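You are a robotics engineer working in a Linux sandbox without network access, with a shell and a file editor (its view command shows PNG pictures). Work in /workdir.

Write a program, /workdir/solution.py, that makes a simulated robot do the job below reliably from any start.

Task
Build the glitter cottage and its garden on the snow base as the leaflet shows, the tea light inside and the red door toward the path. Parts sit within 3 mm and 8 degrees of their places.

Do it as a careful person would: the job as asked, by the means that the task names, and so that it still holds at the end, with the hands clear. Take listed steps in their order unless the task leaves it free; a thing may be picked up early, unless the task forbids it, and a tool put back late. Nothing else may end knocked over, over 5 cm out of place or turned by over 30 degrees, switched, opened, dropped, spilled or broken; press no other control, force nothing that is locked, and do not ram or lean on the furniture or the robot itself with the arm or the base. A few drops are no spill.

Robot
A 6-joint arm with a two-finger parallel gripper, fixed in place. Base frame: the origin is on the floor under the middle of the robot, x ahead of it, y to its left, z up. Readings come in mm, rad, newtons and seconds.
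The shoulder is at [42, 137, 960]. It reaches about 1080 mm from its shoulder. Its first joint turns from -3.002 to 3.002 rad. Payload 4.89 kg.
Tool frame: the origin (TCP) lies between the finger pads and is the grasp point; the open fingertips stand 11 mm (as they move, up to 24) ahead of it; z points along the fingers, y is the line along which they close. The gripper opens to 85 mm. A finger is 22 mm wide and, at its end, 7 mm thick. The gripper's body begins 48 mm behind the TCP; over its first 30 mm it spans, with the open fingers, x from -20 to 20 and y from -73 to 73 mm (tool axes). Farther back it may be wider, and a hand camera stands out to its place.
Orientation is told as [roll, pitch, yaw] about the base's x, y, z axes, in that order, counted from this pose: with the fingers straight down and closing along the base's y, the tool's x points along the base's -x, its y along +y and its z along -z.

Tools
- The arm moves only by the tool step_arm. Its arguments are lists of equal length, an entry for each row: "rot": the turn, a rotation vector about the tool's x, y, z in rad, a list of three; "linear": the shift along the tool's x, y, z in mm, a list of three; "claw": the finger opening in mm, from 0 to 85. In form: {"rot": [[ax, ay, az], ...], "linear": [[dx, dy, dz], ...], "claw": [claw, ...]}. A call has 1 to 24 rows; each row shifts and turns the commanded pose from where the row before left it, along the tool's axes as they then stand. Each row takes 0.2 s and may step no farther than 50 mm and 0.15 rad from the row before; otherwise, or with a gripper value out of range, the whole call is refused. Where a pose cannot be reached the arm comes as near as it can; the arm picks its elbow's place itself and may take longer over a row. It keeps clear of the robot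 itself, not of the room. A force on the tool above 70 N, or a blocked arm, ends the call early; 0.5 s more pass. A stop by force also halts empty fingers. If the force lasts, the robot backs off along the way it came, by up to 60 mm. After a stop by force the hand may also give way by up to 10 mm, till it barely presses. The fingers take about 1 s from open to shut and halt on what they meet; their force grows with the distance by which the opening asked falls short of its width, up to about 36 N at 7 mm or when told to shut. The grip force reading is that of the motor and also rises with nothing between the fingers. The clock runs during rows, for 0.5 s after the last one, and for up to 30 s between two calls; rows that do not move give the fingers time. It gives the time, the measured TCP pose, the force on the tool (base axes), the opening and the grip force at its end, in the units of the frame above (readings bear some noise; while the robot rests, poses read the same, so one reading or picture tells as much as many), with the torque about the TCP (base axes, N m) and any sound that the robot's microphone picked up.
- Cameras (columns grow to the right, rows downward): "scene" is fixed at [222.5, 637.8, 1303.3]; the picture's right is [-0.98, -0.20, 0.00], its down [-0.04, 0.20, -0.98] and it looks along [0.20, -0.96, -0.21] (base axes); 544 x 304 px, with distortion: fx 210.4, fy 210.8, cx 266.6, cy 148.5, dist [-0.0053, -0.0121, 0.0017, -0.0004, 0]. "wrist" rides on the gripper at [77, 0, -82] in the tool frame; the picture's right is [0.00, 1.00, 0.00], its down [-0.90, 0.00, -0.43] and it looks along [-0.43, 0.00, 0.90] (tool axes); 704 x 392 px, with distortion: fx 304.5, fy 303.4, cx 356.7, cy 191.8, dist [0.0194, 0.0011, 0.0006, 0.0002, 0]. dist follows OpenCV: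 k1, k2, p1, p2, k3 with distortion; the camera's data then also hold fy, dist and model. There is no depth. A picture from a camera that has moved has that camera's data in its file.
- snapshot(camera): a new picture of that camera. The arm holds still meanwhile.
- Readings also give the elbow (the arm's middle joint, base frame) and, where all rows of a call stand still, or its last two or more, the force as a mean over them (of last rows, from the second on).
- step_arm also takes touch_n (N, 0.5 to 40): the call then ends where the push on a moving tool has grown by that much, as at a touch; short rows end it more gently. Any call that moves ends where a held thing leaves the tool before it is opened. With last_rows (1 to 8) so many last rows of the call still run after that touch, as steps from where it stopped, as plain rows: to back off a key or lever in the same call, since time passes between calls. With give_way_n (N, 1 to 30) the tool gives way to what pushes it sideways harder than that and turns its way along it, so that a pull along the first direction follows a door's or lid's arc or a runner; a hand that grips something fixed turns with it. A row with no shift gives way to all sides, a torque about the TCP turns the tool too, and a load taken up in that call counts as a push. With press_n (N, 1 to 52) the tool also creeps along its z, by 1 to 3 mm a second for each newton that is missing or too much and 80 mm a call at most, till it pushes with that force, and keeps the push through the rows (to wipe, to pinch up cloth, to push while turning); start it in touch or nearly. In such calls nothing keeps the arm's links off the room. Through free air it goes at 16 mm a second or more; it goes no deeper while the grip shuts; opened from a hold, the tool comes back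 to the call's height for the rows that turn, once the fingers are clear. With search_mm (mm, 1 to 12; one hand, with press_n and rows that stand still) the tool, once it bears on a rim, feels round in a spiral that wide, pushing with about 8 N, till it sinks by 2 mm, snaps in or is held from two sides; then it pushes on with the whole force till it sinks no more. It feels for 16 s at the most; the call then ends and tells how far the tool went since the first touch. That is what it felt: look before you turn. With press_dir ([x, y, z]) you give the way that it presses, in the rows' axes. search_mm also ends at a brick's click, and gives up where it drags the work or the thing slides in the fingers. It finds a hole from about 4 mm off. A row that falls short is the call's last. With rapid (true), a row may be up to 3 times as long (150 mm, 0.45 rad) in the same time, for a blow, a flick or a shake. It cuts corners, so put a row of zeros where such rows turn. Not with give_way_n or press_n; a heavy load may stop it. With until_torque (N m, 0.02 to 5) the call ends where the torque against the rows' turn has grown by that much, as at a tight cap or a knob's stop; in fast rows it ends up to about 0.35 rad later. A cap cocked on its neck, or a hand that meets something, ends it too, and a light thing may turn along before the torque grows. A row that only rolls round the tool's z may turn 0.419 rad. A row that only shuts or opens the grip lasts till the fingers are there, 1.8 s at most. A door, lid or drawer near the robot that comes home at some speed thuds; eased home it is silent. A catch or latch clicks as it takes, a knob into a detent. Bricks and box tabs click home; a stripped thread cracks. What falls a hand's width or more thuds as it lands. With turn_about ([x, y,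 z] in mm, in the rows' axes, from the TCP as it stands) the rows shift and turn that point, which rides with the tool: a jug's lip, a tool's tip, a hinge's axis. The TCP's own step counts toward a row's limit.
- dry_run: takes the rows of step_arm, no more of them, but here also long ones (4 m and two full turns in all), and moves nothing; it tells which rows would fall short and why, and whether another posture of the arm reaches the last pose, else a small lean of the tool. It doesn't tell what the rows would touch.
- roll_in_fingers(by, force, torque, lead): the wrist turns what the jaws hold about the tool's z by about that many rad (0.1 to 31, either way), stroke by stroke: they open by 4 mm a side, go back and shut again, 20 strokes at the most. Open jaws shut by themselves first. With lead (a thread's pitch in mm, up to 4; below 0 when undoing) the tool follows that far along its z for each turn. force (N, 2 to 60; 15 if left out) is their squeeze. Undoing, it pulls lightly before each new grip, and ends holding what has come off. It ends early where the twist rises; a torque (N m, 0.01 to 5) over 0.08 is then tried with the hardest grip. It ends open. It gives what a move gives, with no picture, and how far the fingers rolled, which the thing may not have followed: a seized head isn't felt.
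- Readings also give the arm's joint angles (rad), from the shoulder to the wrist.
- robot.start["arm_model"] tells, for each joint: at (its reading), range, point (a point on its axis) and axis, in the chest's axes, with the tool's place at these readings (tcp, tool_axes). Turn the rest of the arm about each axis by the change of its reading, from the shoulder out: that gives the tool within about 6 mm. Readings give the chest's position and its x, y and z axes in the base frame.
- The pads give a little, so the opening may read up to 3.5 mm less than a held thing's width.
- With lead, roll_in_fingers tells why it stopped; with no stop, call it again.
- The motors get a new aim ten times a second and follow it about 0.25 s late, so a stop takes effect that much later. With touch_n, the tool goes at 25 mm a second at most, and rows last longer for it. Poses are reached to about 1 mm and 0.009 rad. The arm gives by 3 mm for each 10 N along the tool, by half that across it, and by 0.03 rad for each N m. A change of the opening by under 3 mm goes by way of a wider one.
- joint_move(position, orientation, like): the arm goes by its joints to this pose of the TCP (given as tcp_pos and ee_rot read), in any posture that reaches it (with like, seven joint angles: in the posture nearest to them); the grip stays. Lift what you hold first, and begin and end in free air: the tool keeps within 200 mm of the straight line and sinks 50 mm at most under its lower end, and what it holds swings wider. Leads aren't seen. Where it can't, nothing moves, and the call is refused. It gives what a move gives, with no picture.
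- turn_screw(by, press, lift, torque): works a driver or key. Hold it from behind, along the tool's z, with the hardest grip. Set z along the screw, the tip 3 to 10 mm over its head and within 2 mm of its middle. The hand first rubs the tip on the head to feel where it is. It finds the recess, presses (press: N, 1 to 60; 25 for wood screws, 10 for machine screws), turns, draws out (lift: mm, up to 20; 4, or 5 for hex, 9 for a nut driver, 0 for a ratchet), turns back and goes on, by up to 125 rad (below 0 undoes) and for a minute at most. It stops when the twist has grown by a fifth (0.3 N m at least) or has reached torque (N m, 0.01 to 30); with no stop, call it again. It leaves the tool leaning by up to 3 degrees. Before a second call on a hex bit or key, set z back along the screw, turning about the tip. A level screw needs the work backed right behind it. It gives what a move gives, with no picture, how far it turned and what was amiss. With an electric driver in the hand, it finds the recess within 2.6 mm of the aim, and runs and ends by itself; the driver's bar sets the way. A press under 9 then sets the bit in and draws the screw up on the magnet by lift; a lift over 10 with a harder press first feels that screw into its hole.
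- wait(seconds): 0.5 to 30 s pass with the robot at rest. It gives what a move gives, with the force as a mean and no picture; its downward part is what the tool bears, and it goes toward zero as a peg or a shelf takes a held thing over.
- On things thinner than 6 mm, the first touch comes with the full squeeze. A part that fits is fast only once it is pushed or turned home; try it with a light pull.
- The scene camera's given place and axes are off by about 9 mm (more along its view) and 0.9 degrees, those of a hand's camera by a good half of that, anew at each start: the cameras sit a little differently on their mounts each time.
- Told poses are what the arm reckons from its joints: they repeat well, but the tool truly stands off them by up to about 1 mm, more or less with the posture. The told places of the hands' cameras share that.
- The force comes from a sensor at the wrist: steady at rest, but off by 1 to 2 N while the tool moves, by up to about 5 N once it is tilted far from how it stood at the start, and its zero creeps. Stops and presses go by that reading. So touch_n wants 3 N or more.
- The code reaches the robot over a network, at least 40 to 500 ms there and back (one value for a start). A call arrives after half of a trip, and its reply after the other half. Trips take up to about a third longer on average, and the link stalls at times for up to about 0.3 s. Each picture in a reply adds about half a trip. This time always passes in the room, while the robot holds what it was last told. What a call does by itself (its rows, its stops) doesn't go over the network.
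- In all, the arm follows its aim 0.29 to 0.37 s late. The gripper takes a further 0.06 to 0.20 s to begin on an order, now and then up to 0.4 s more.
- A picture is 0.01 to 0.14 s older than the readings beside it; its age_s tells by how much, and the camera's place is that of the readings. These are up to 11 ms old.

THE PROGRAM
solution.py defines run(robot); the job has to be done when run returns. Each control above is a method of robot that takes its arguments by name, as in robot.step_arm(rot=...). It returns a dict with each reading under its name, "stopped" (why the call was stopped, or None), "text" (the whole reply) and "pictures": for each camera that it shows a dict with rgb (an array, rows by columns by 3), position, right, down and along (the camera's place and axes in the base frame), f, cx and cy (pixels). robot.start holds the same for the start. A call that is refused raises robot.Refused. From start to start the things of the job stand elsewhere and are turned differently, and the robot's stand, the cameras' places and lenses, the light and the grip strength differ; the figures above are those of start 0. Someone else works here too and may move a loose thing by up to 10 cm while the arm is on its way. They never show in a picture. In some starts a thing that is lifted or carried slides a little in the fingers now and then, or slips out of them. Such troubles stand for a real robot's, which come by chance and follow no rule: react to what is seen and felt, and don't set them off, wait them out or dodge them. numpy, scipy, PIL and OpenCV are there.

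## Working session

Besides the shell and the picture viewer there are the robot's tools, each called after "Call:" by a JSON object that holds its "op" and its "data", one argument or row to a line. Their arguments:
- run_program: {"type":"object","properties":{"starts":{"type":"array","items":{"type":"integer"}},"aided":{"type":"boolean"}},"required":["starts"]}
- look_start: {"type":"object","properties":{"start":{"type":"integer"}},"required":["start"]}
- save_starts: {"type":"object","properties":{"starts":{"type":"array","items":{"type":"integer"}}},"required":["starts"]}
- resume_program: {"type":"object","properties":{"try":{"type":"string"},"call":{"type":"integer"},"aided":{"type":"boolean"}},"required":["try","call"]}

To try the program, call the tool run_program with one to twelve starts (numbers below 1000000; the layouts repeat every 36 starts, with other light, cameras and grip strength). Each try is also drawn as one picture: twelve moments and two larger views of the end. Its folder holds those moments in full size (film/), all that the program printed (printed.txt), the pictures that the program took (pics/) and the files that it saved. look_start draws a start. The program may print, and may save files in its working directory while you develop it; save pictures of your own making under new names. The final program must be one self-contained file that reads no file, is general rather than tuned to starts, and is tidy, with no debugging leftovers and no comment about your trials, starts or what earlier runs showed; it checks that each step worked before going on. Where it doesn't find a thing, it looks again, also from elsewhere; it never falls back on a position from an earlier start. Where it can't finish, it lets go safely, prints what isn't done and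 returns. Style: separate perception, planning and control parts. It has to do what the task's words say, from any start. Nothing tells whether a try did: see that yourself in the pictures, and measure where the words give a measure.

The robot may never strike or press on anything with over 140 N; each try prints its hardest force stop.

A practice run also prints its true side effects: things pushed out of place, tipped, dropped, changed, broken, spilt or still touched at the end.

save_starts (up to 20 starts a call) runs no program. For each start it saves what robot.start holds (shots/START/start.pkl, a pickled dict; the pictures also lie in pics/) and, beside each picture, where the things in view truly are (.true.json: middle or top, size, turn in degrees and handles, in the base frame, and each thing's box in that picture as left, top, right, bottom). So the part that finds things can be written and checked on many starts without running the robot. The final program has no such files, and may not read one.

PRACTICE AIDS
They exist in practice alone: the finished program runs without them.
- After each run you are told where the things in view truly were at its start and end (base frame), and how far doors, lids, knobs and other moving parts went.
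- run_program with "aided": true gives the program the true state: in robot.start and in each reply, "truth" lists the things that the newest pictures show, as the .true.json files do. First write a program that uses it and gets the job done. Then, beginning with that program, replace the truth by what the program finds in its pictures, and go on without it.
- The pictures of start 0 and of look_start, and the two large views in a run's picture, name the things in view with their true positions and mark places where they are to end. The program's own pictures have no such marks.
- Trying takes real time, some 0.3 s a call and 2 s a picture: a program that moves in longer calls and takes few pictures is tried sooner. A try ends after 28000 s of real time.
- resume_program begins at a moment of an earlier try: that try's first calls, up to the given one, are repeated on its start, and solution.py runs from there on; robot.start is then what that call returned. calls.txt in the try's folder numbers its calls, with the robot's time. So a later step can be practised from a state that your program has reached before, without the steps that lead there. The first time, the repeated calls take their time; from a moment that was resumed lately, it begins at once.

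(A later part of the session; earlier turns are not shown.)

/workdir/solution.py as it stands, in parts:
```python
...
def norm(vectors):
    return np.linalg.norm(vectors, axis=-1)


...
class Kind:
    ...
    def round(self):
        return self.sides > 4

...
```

View /workdir/view/l1.png

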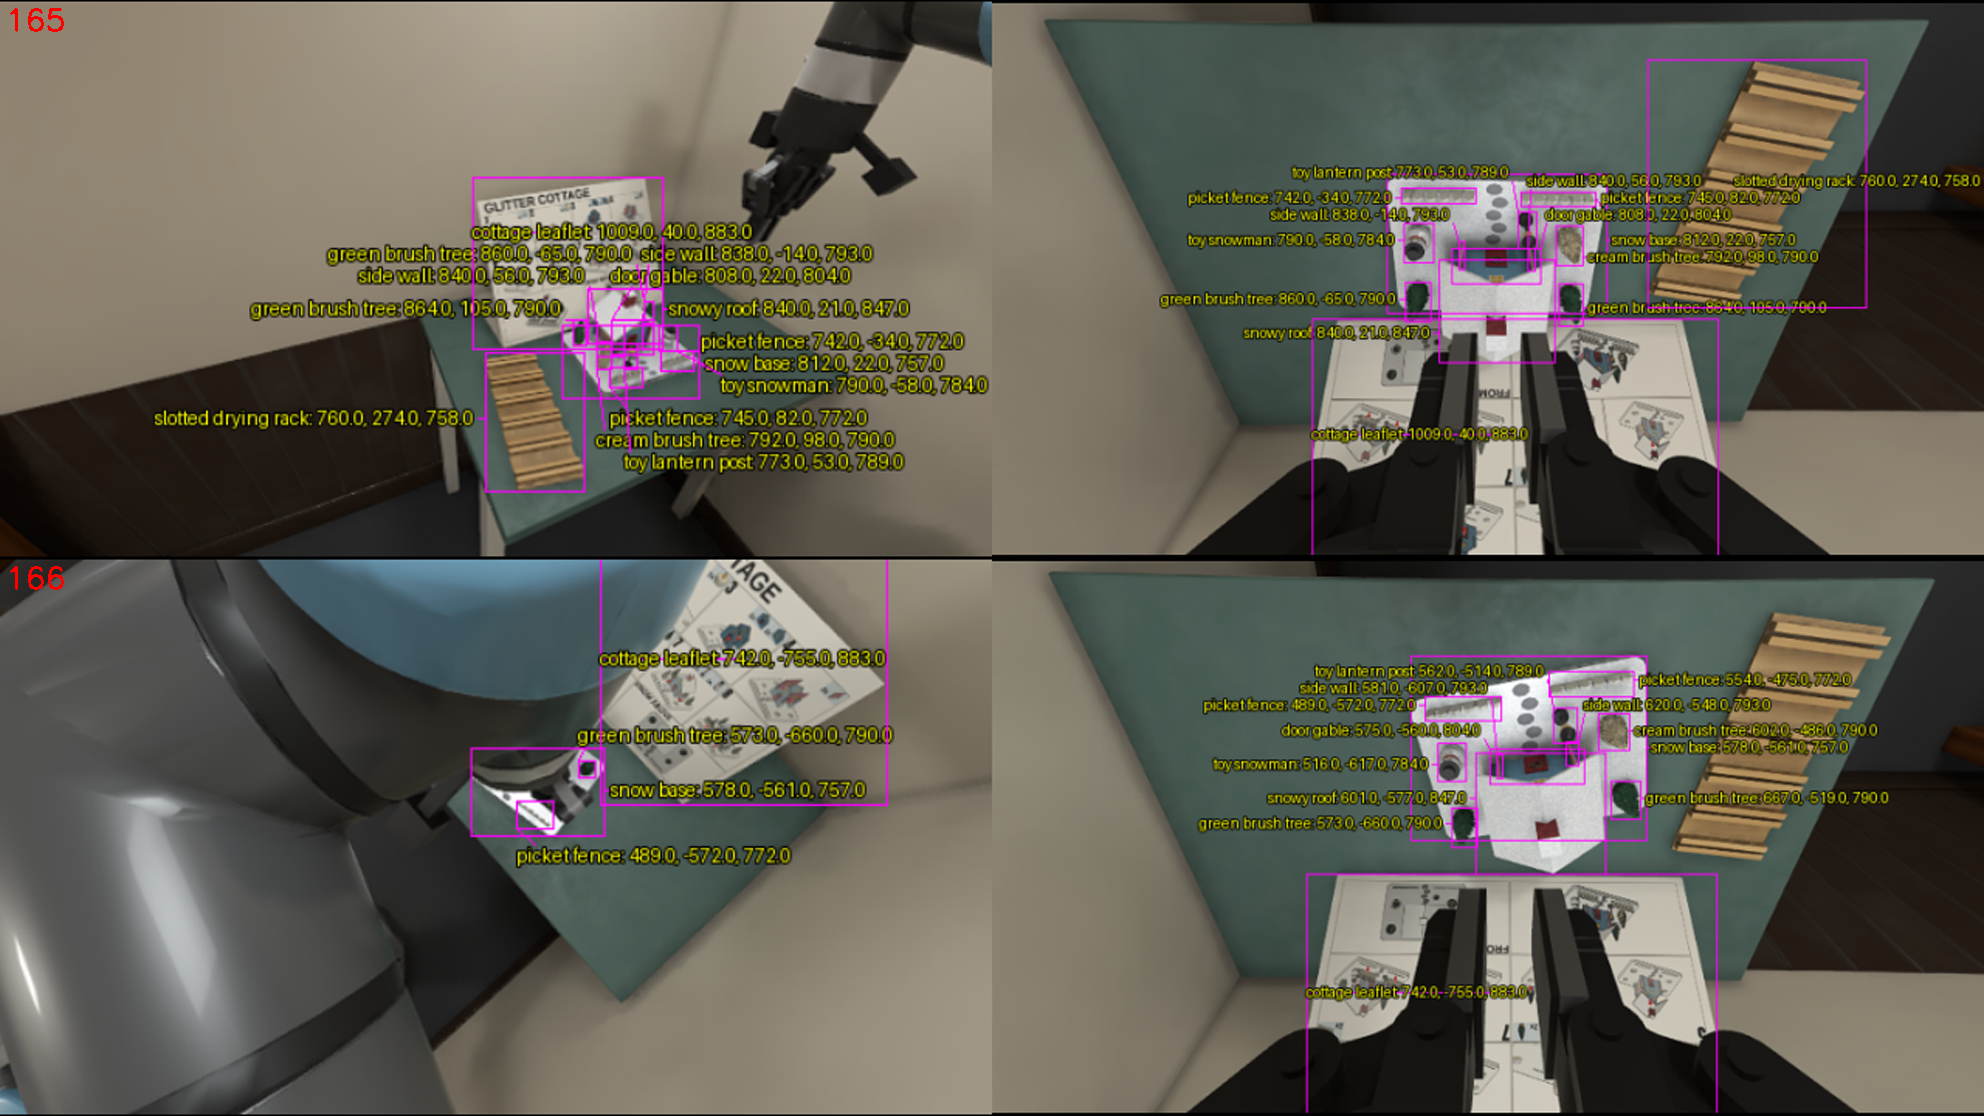

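View /workdir/view/l2.png

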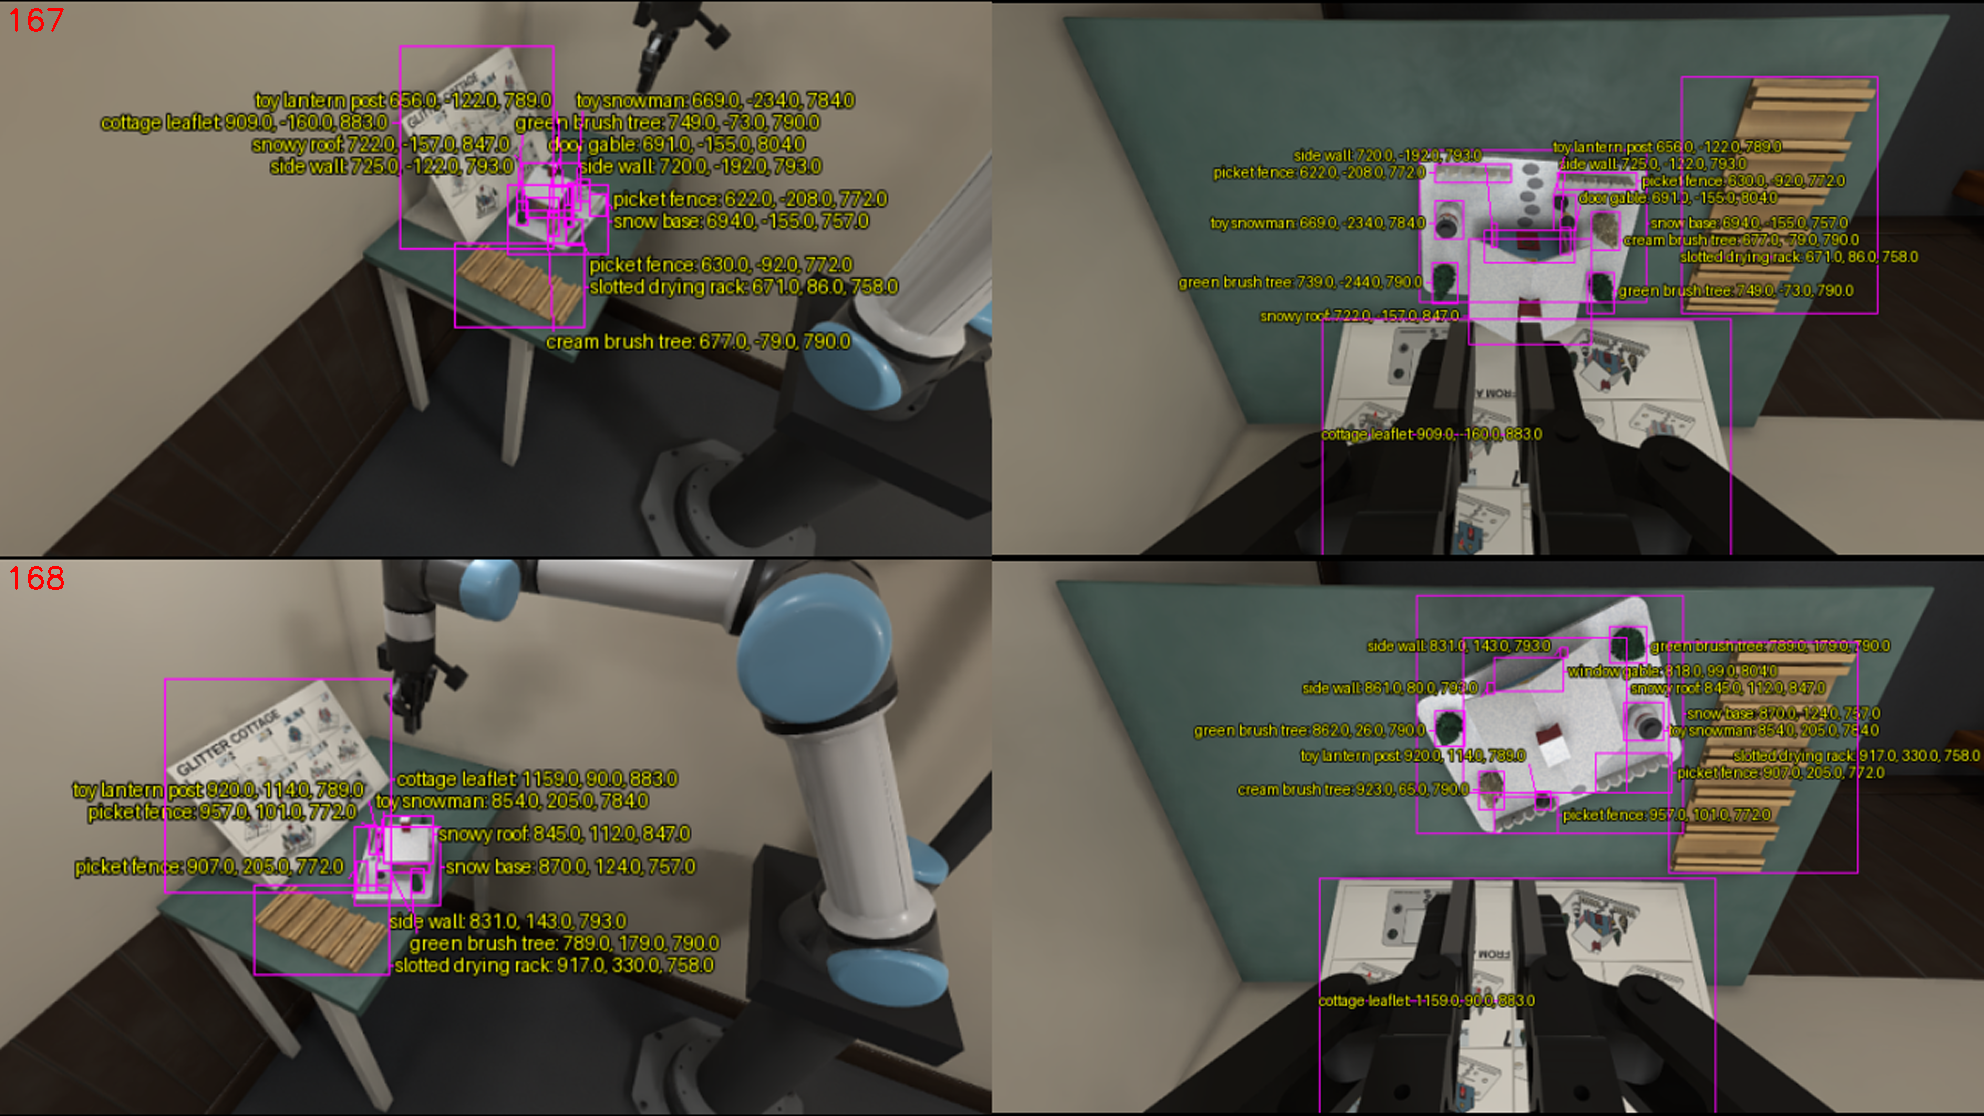

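View /workdir/view/l3.png

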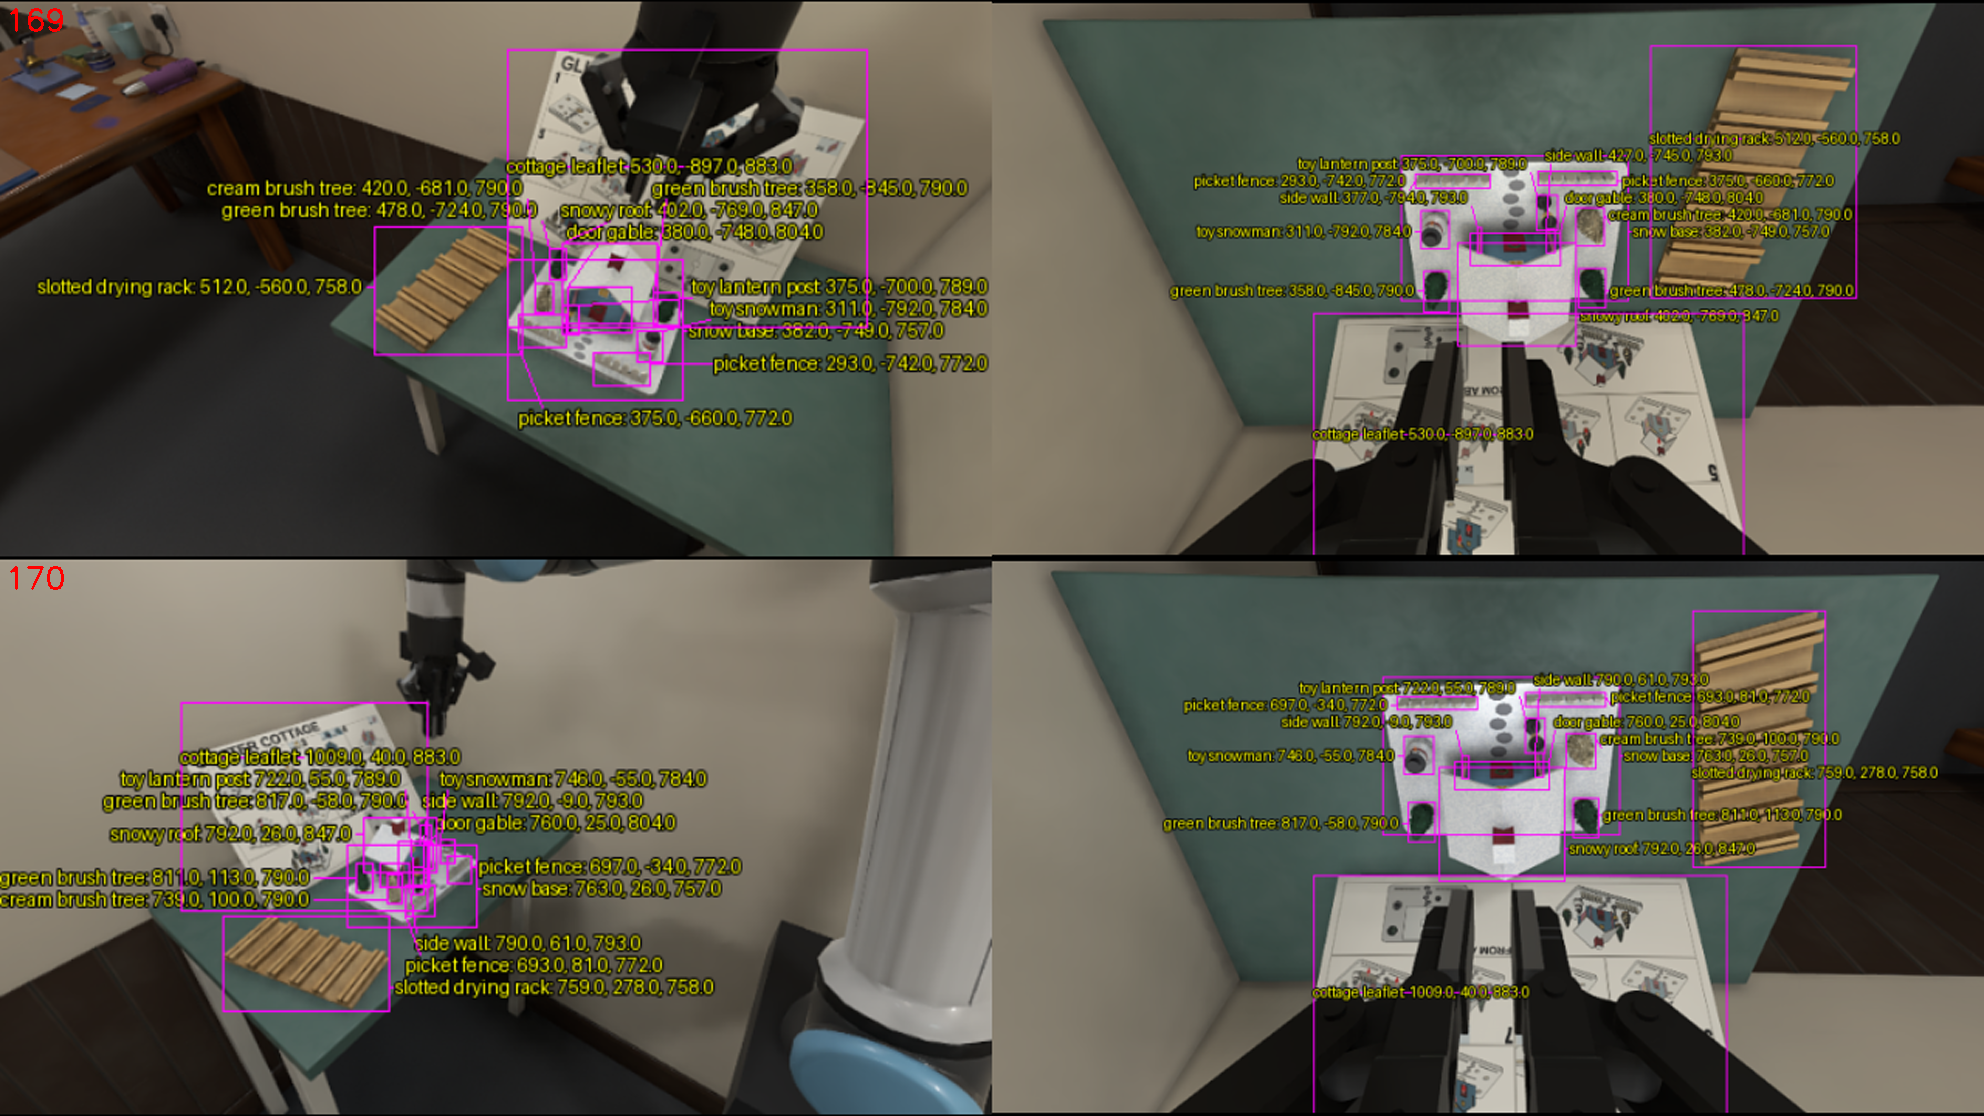

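View /workdir/view/l4.png

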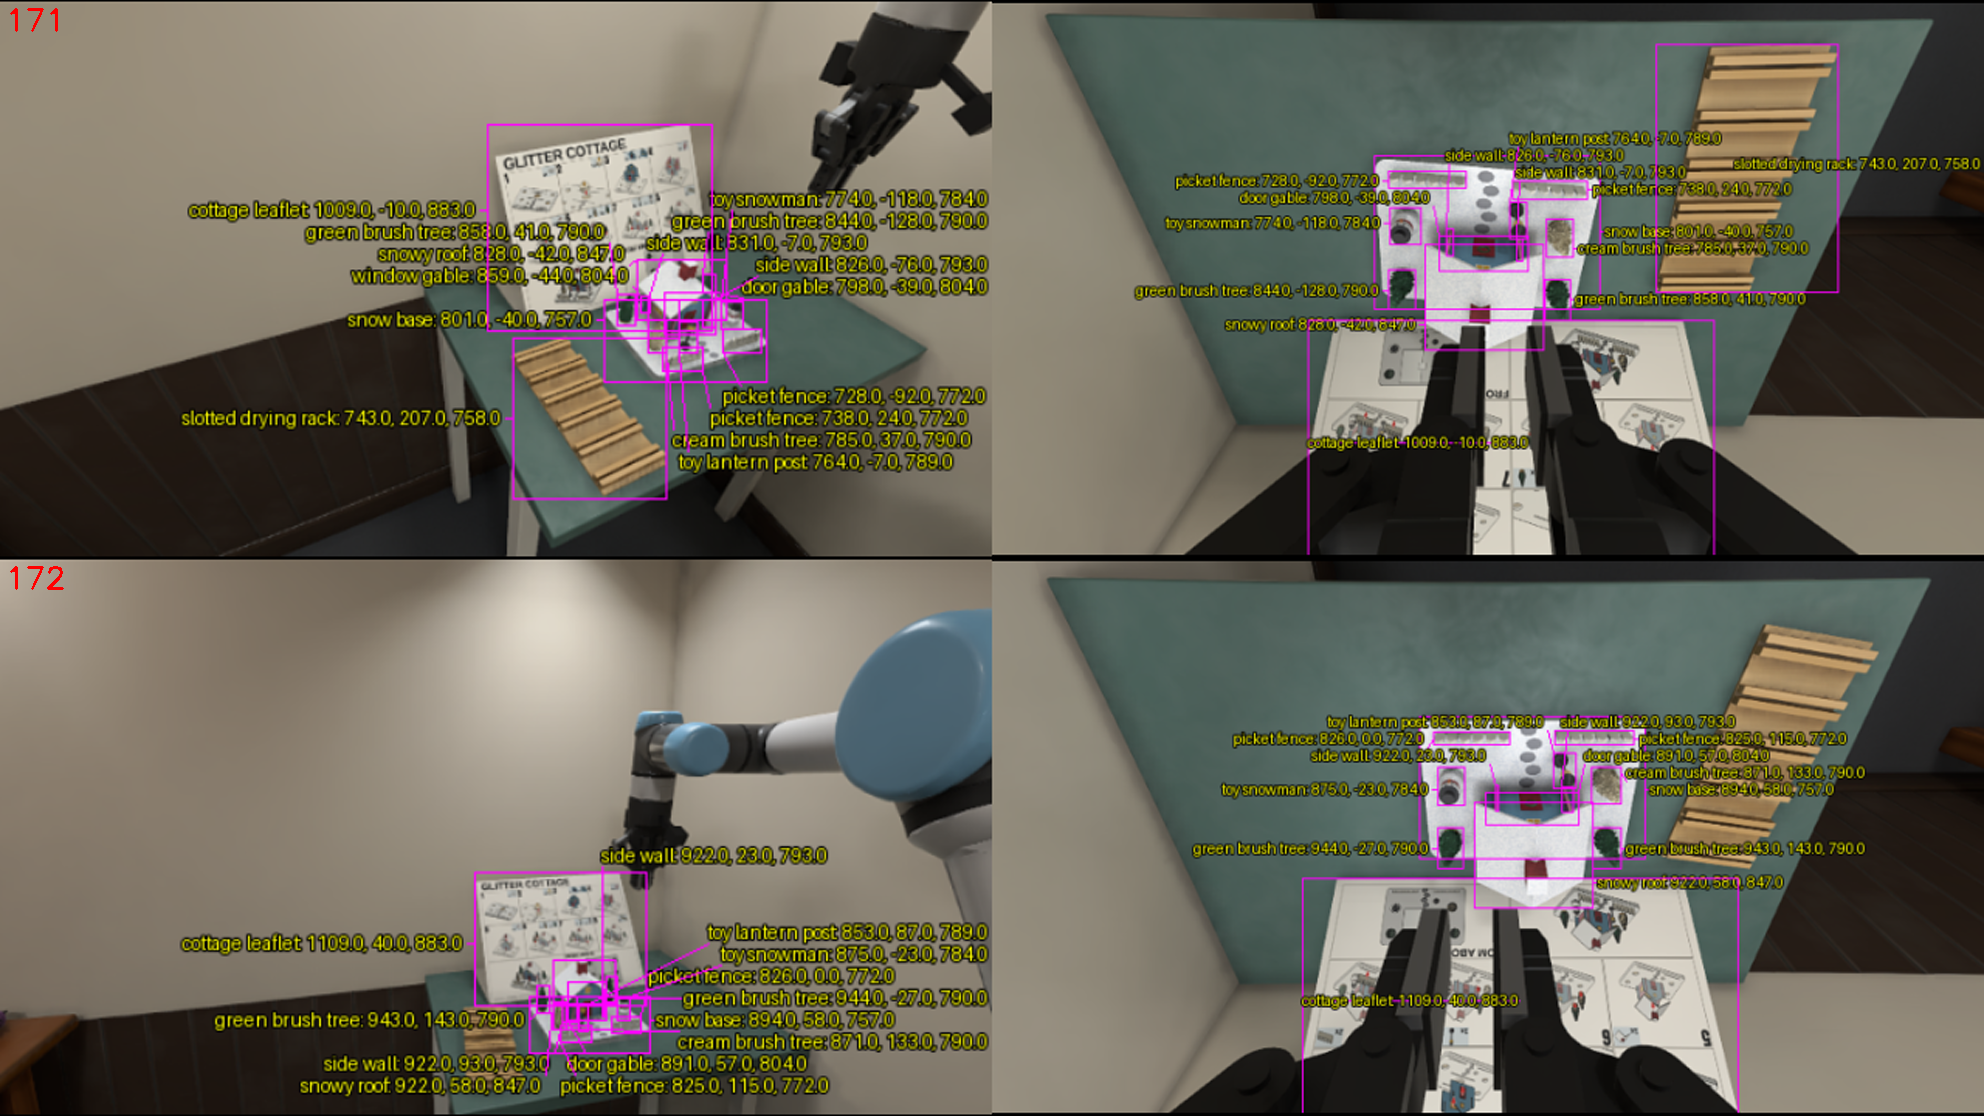

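```bash
cd /workdir/dev && cat > /tmp/pos.py <<'E'
import numpy as np
SE=dict(D=[(0,-3,804)],G=[(0,58,804)],W=[(-35,28,793),(35,28,793)],F=[(-58,-68,772),(58,-68,772)],R=[(0,28,847)],T=[(-85,50,790),(85,50,790)],C=[(-75,-22,790)],S=[(80,-20,784)],L=[(-30,-40,789)])
data='''165;812 22 -92;D 808 22 804;W 838 -14 793;W 840 56 793;F 742 -34 772;F 745 82 772;R 840 21 847;T 860 -65 790;T 864 105 790;C 792 98 790;S 790 -58 784;L 773 53 789
166;578 -561 -124;D 575 -560 804;W 581 -607 793;W 620 -548 793;F 489 -572 772;F 554 -475 772;R 601 -577 847;T 573 -660 790;T 667 -519 790;C 602 -486 790;S 516 -617 784;L 562 -514 789
167;694 -155 -94;D 691 -155 804;W 725 -122 793;W 720 -192 793;F 622 -208 772;F 630 -92 772;R 722 -157 847;T 749 -73 790;T 739 -244 790;C 677 -79 790;S 669 -234 784;L 656 -122 789
168;870 124 115;G 818 99 804;W 831 143 793;W 861 80 793;F 957 101 772;F 907 205 772;R 845 112 847;T 789 179 790;T 862 26 790;C 923 65 790;S 854 205 784;L 920 114 789
169;382 -749 -135;D 380 -748 804;W 427 -745 793;W 377 -794 793;F 293 -742 772;F 375 -660 772;R 402 -769 847;T 358 -845 790;T 478 -724 790;C 420 -681 790;S 311 -792 784;L 375 -700 789
170;763 26 -88;D 760 25 804;W 792 -9 793;W 790 61 793;F 697 -34 772;F 693 81 772;R 792 26 847;T 817 -58 790;T 811 113 790;C 739 100 790;S 746 -55 784;L 722 55 789
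171;801 -40 -95;D 798 -39 804;G 859 -44 804;W 831 -7 793;W 826 -76 793;F 728 -92 772;F 738 24 772;R 828 -42 847;T 858 41 790;T 844 -128 790;C 785 37 790;S 774 -118 784;L 764 -7 789
172;894 58 -90;D 891 57 804;W 922 23 793;W 922 93 793;F 826 0 772;F 825 115 772;R 922 58 847;T 944 -27 790;T 943 143 790;C 871 133 790;S 875 -23 784;L 853 87 789'''
for line in data.split('\n'):
    s,b,*it=line.split(';'); bx,by,ba=map(float,b.split()); a=np.radians(ba); R=np.array([[np.cos(a),np.sin(a)],[-np.sin(a),np.cos(a)]]); ds=[]
    for i in it:
        n,*v=i.split(); x,y,z=map(float,v); p=np.r_[R@[x-bx,y-by],z]
        ds.append((round(float(min(np.linalg.norm(p-q) for q in SE[n])),1),n))
    print(s,len(ds),max(ds))
E
python /tmp/pos.py; cd /workdir; cmp solution.py runs/035_start172/solution.py && cmp solution.py runs/034_start157/solution.py && echo "same file as tried"; grep -nE 'open\(|pickle|np\.load|imread|imwrite|truth' solution.py | head
```

```text
165 11 (1.2, 'W')
166 11 (1.5, 'W')
167 11 (1.3, 'T')
168 11 (1.6, 'W')
169 11 (1.1, 'W')
170 11 (1.4, 'R')
171 12 (1.3, 'W')
172 11 (1.4, 'S')
same file as tried
```

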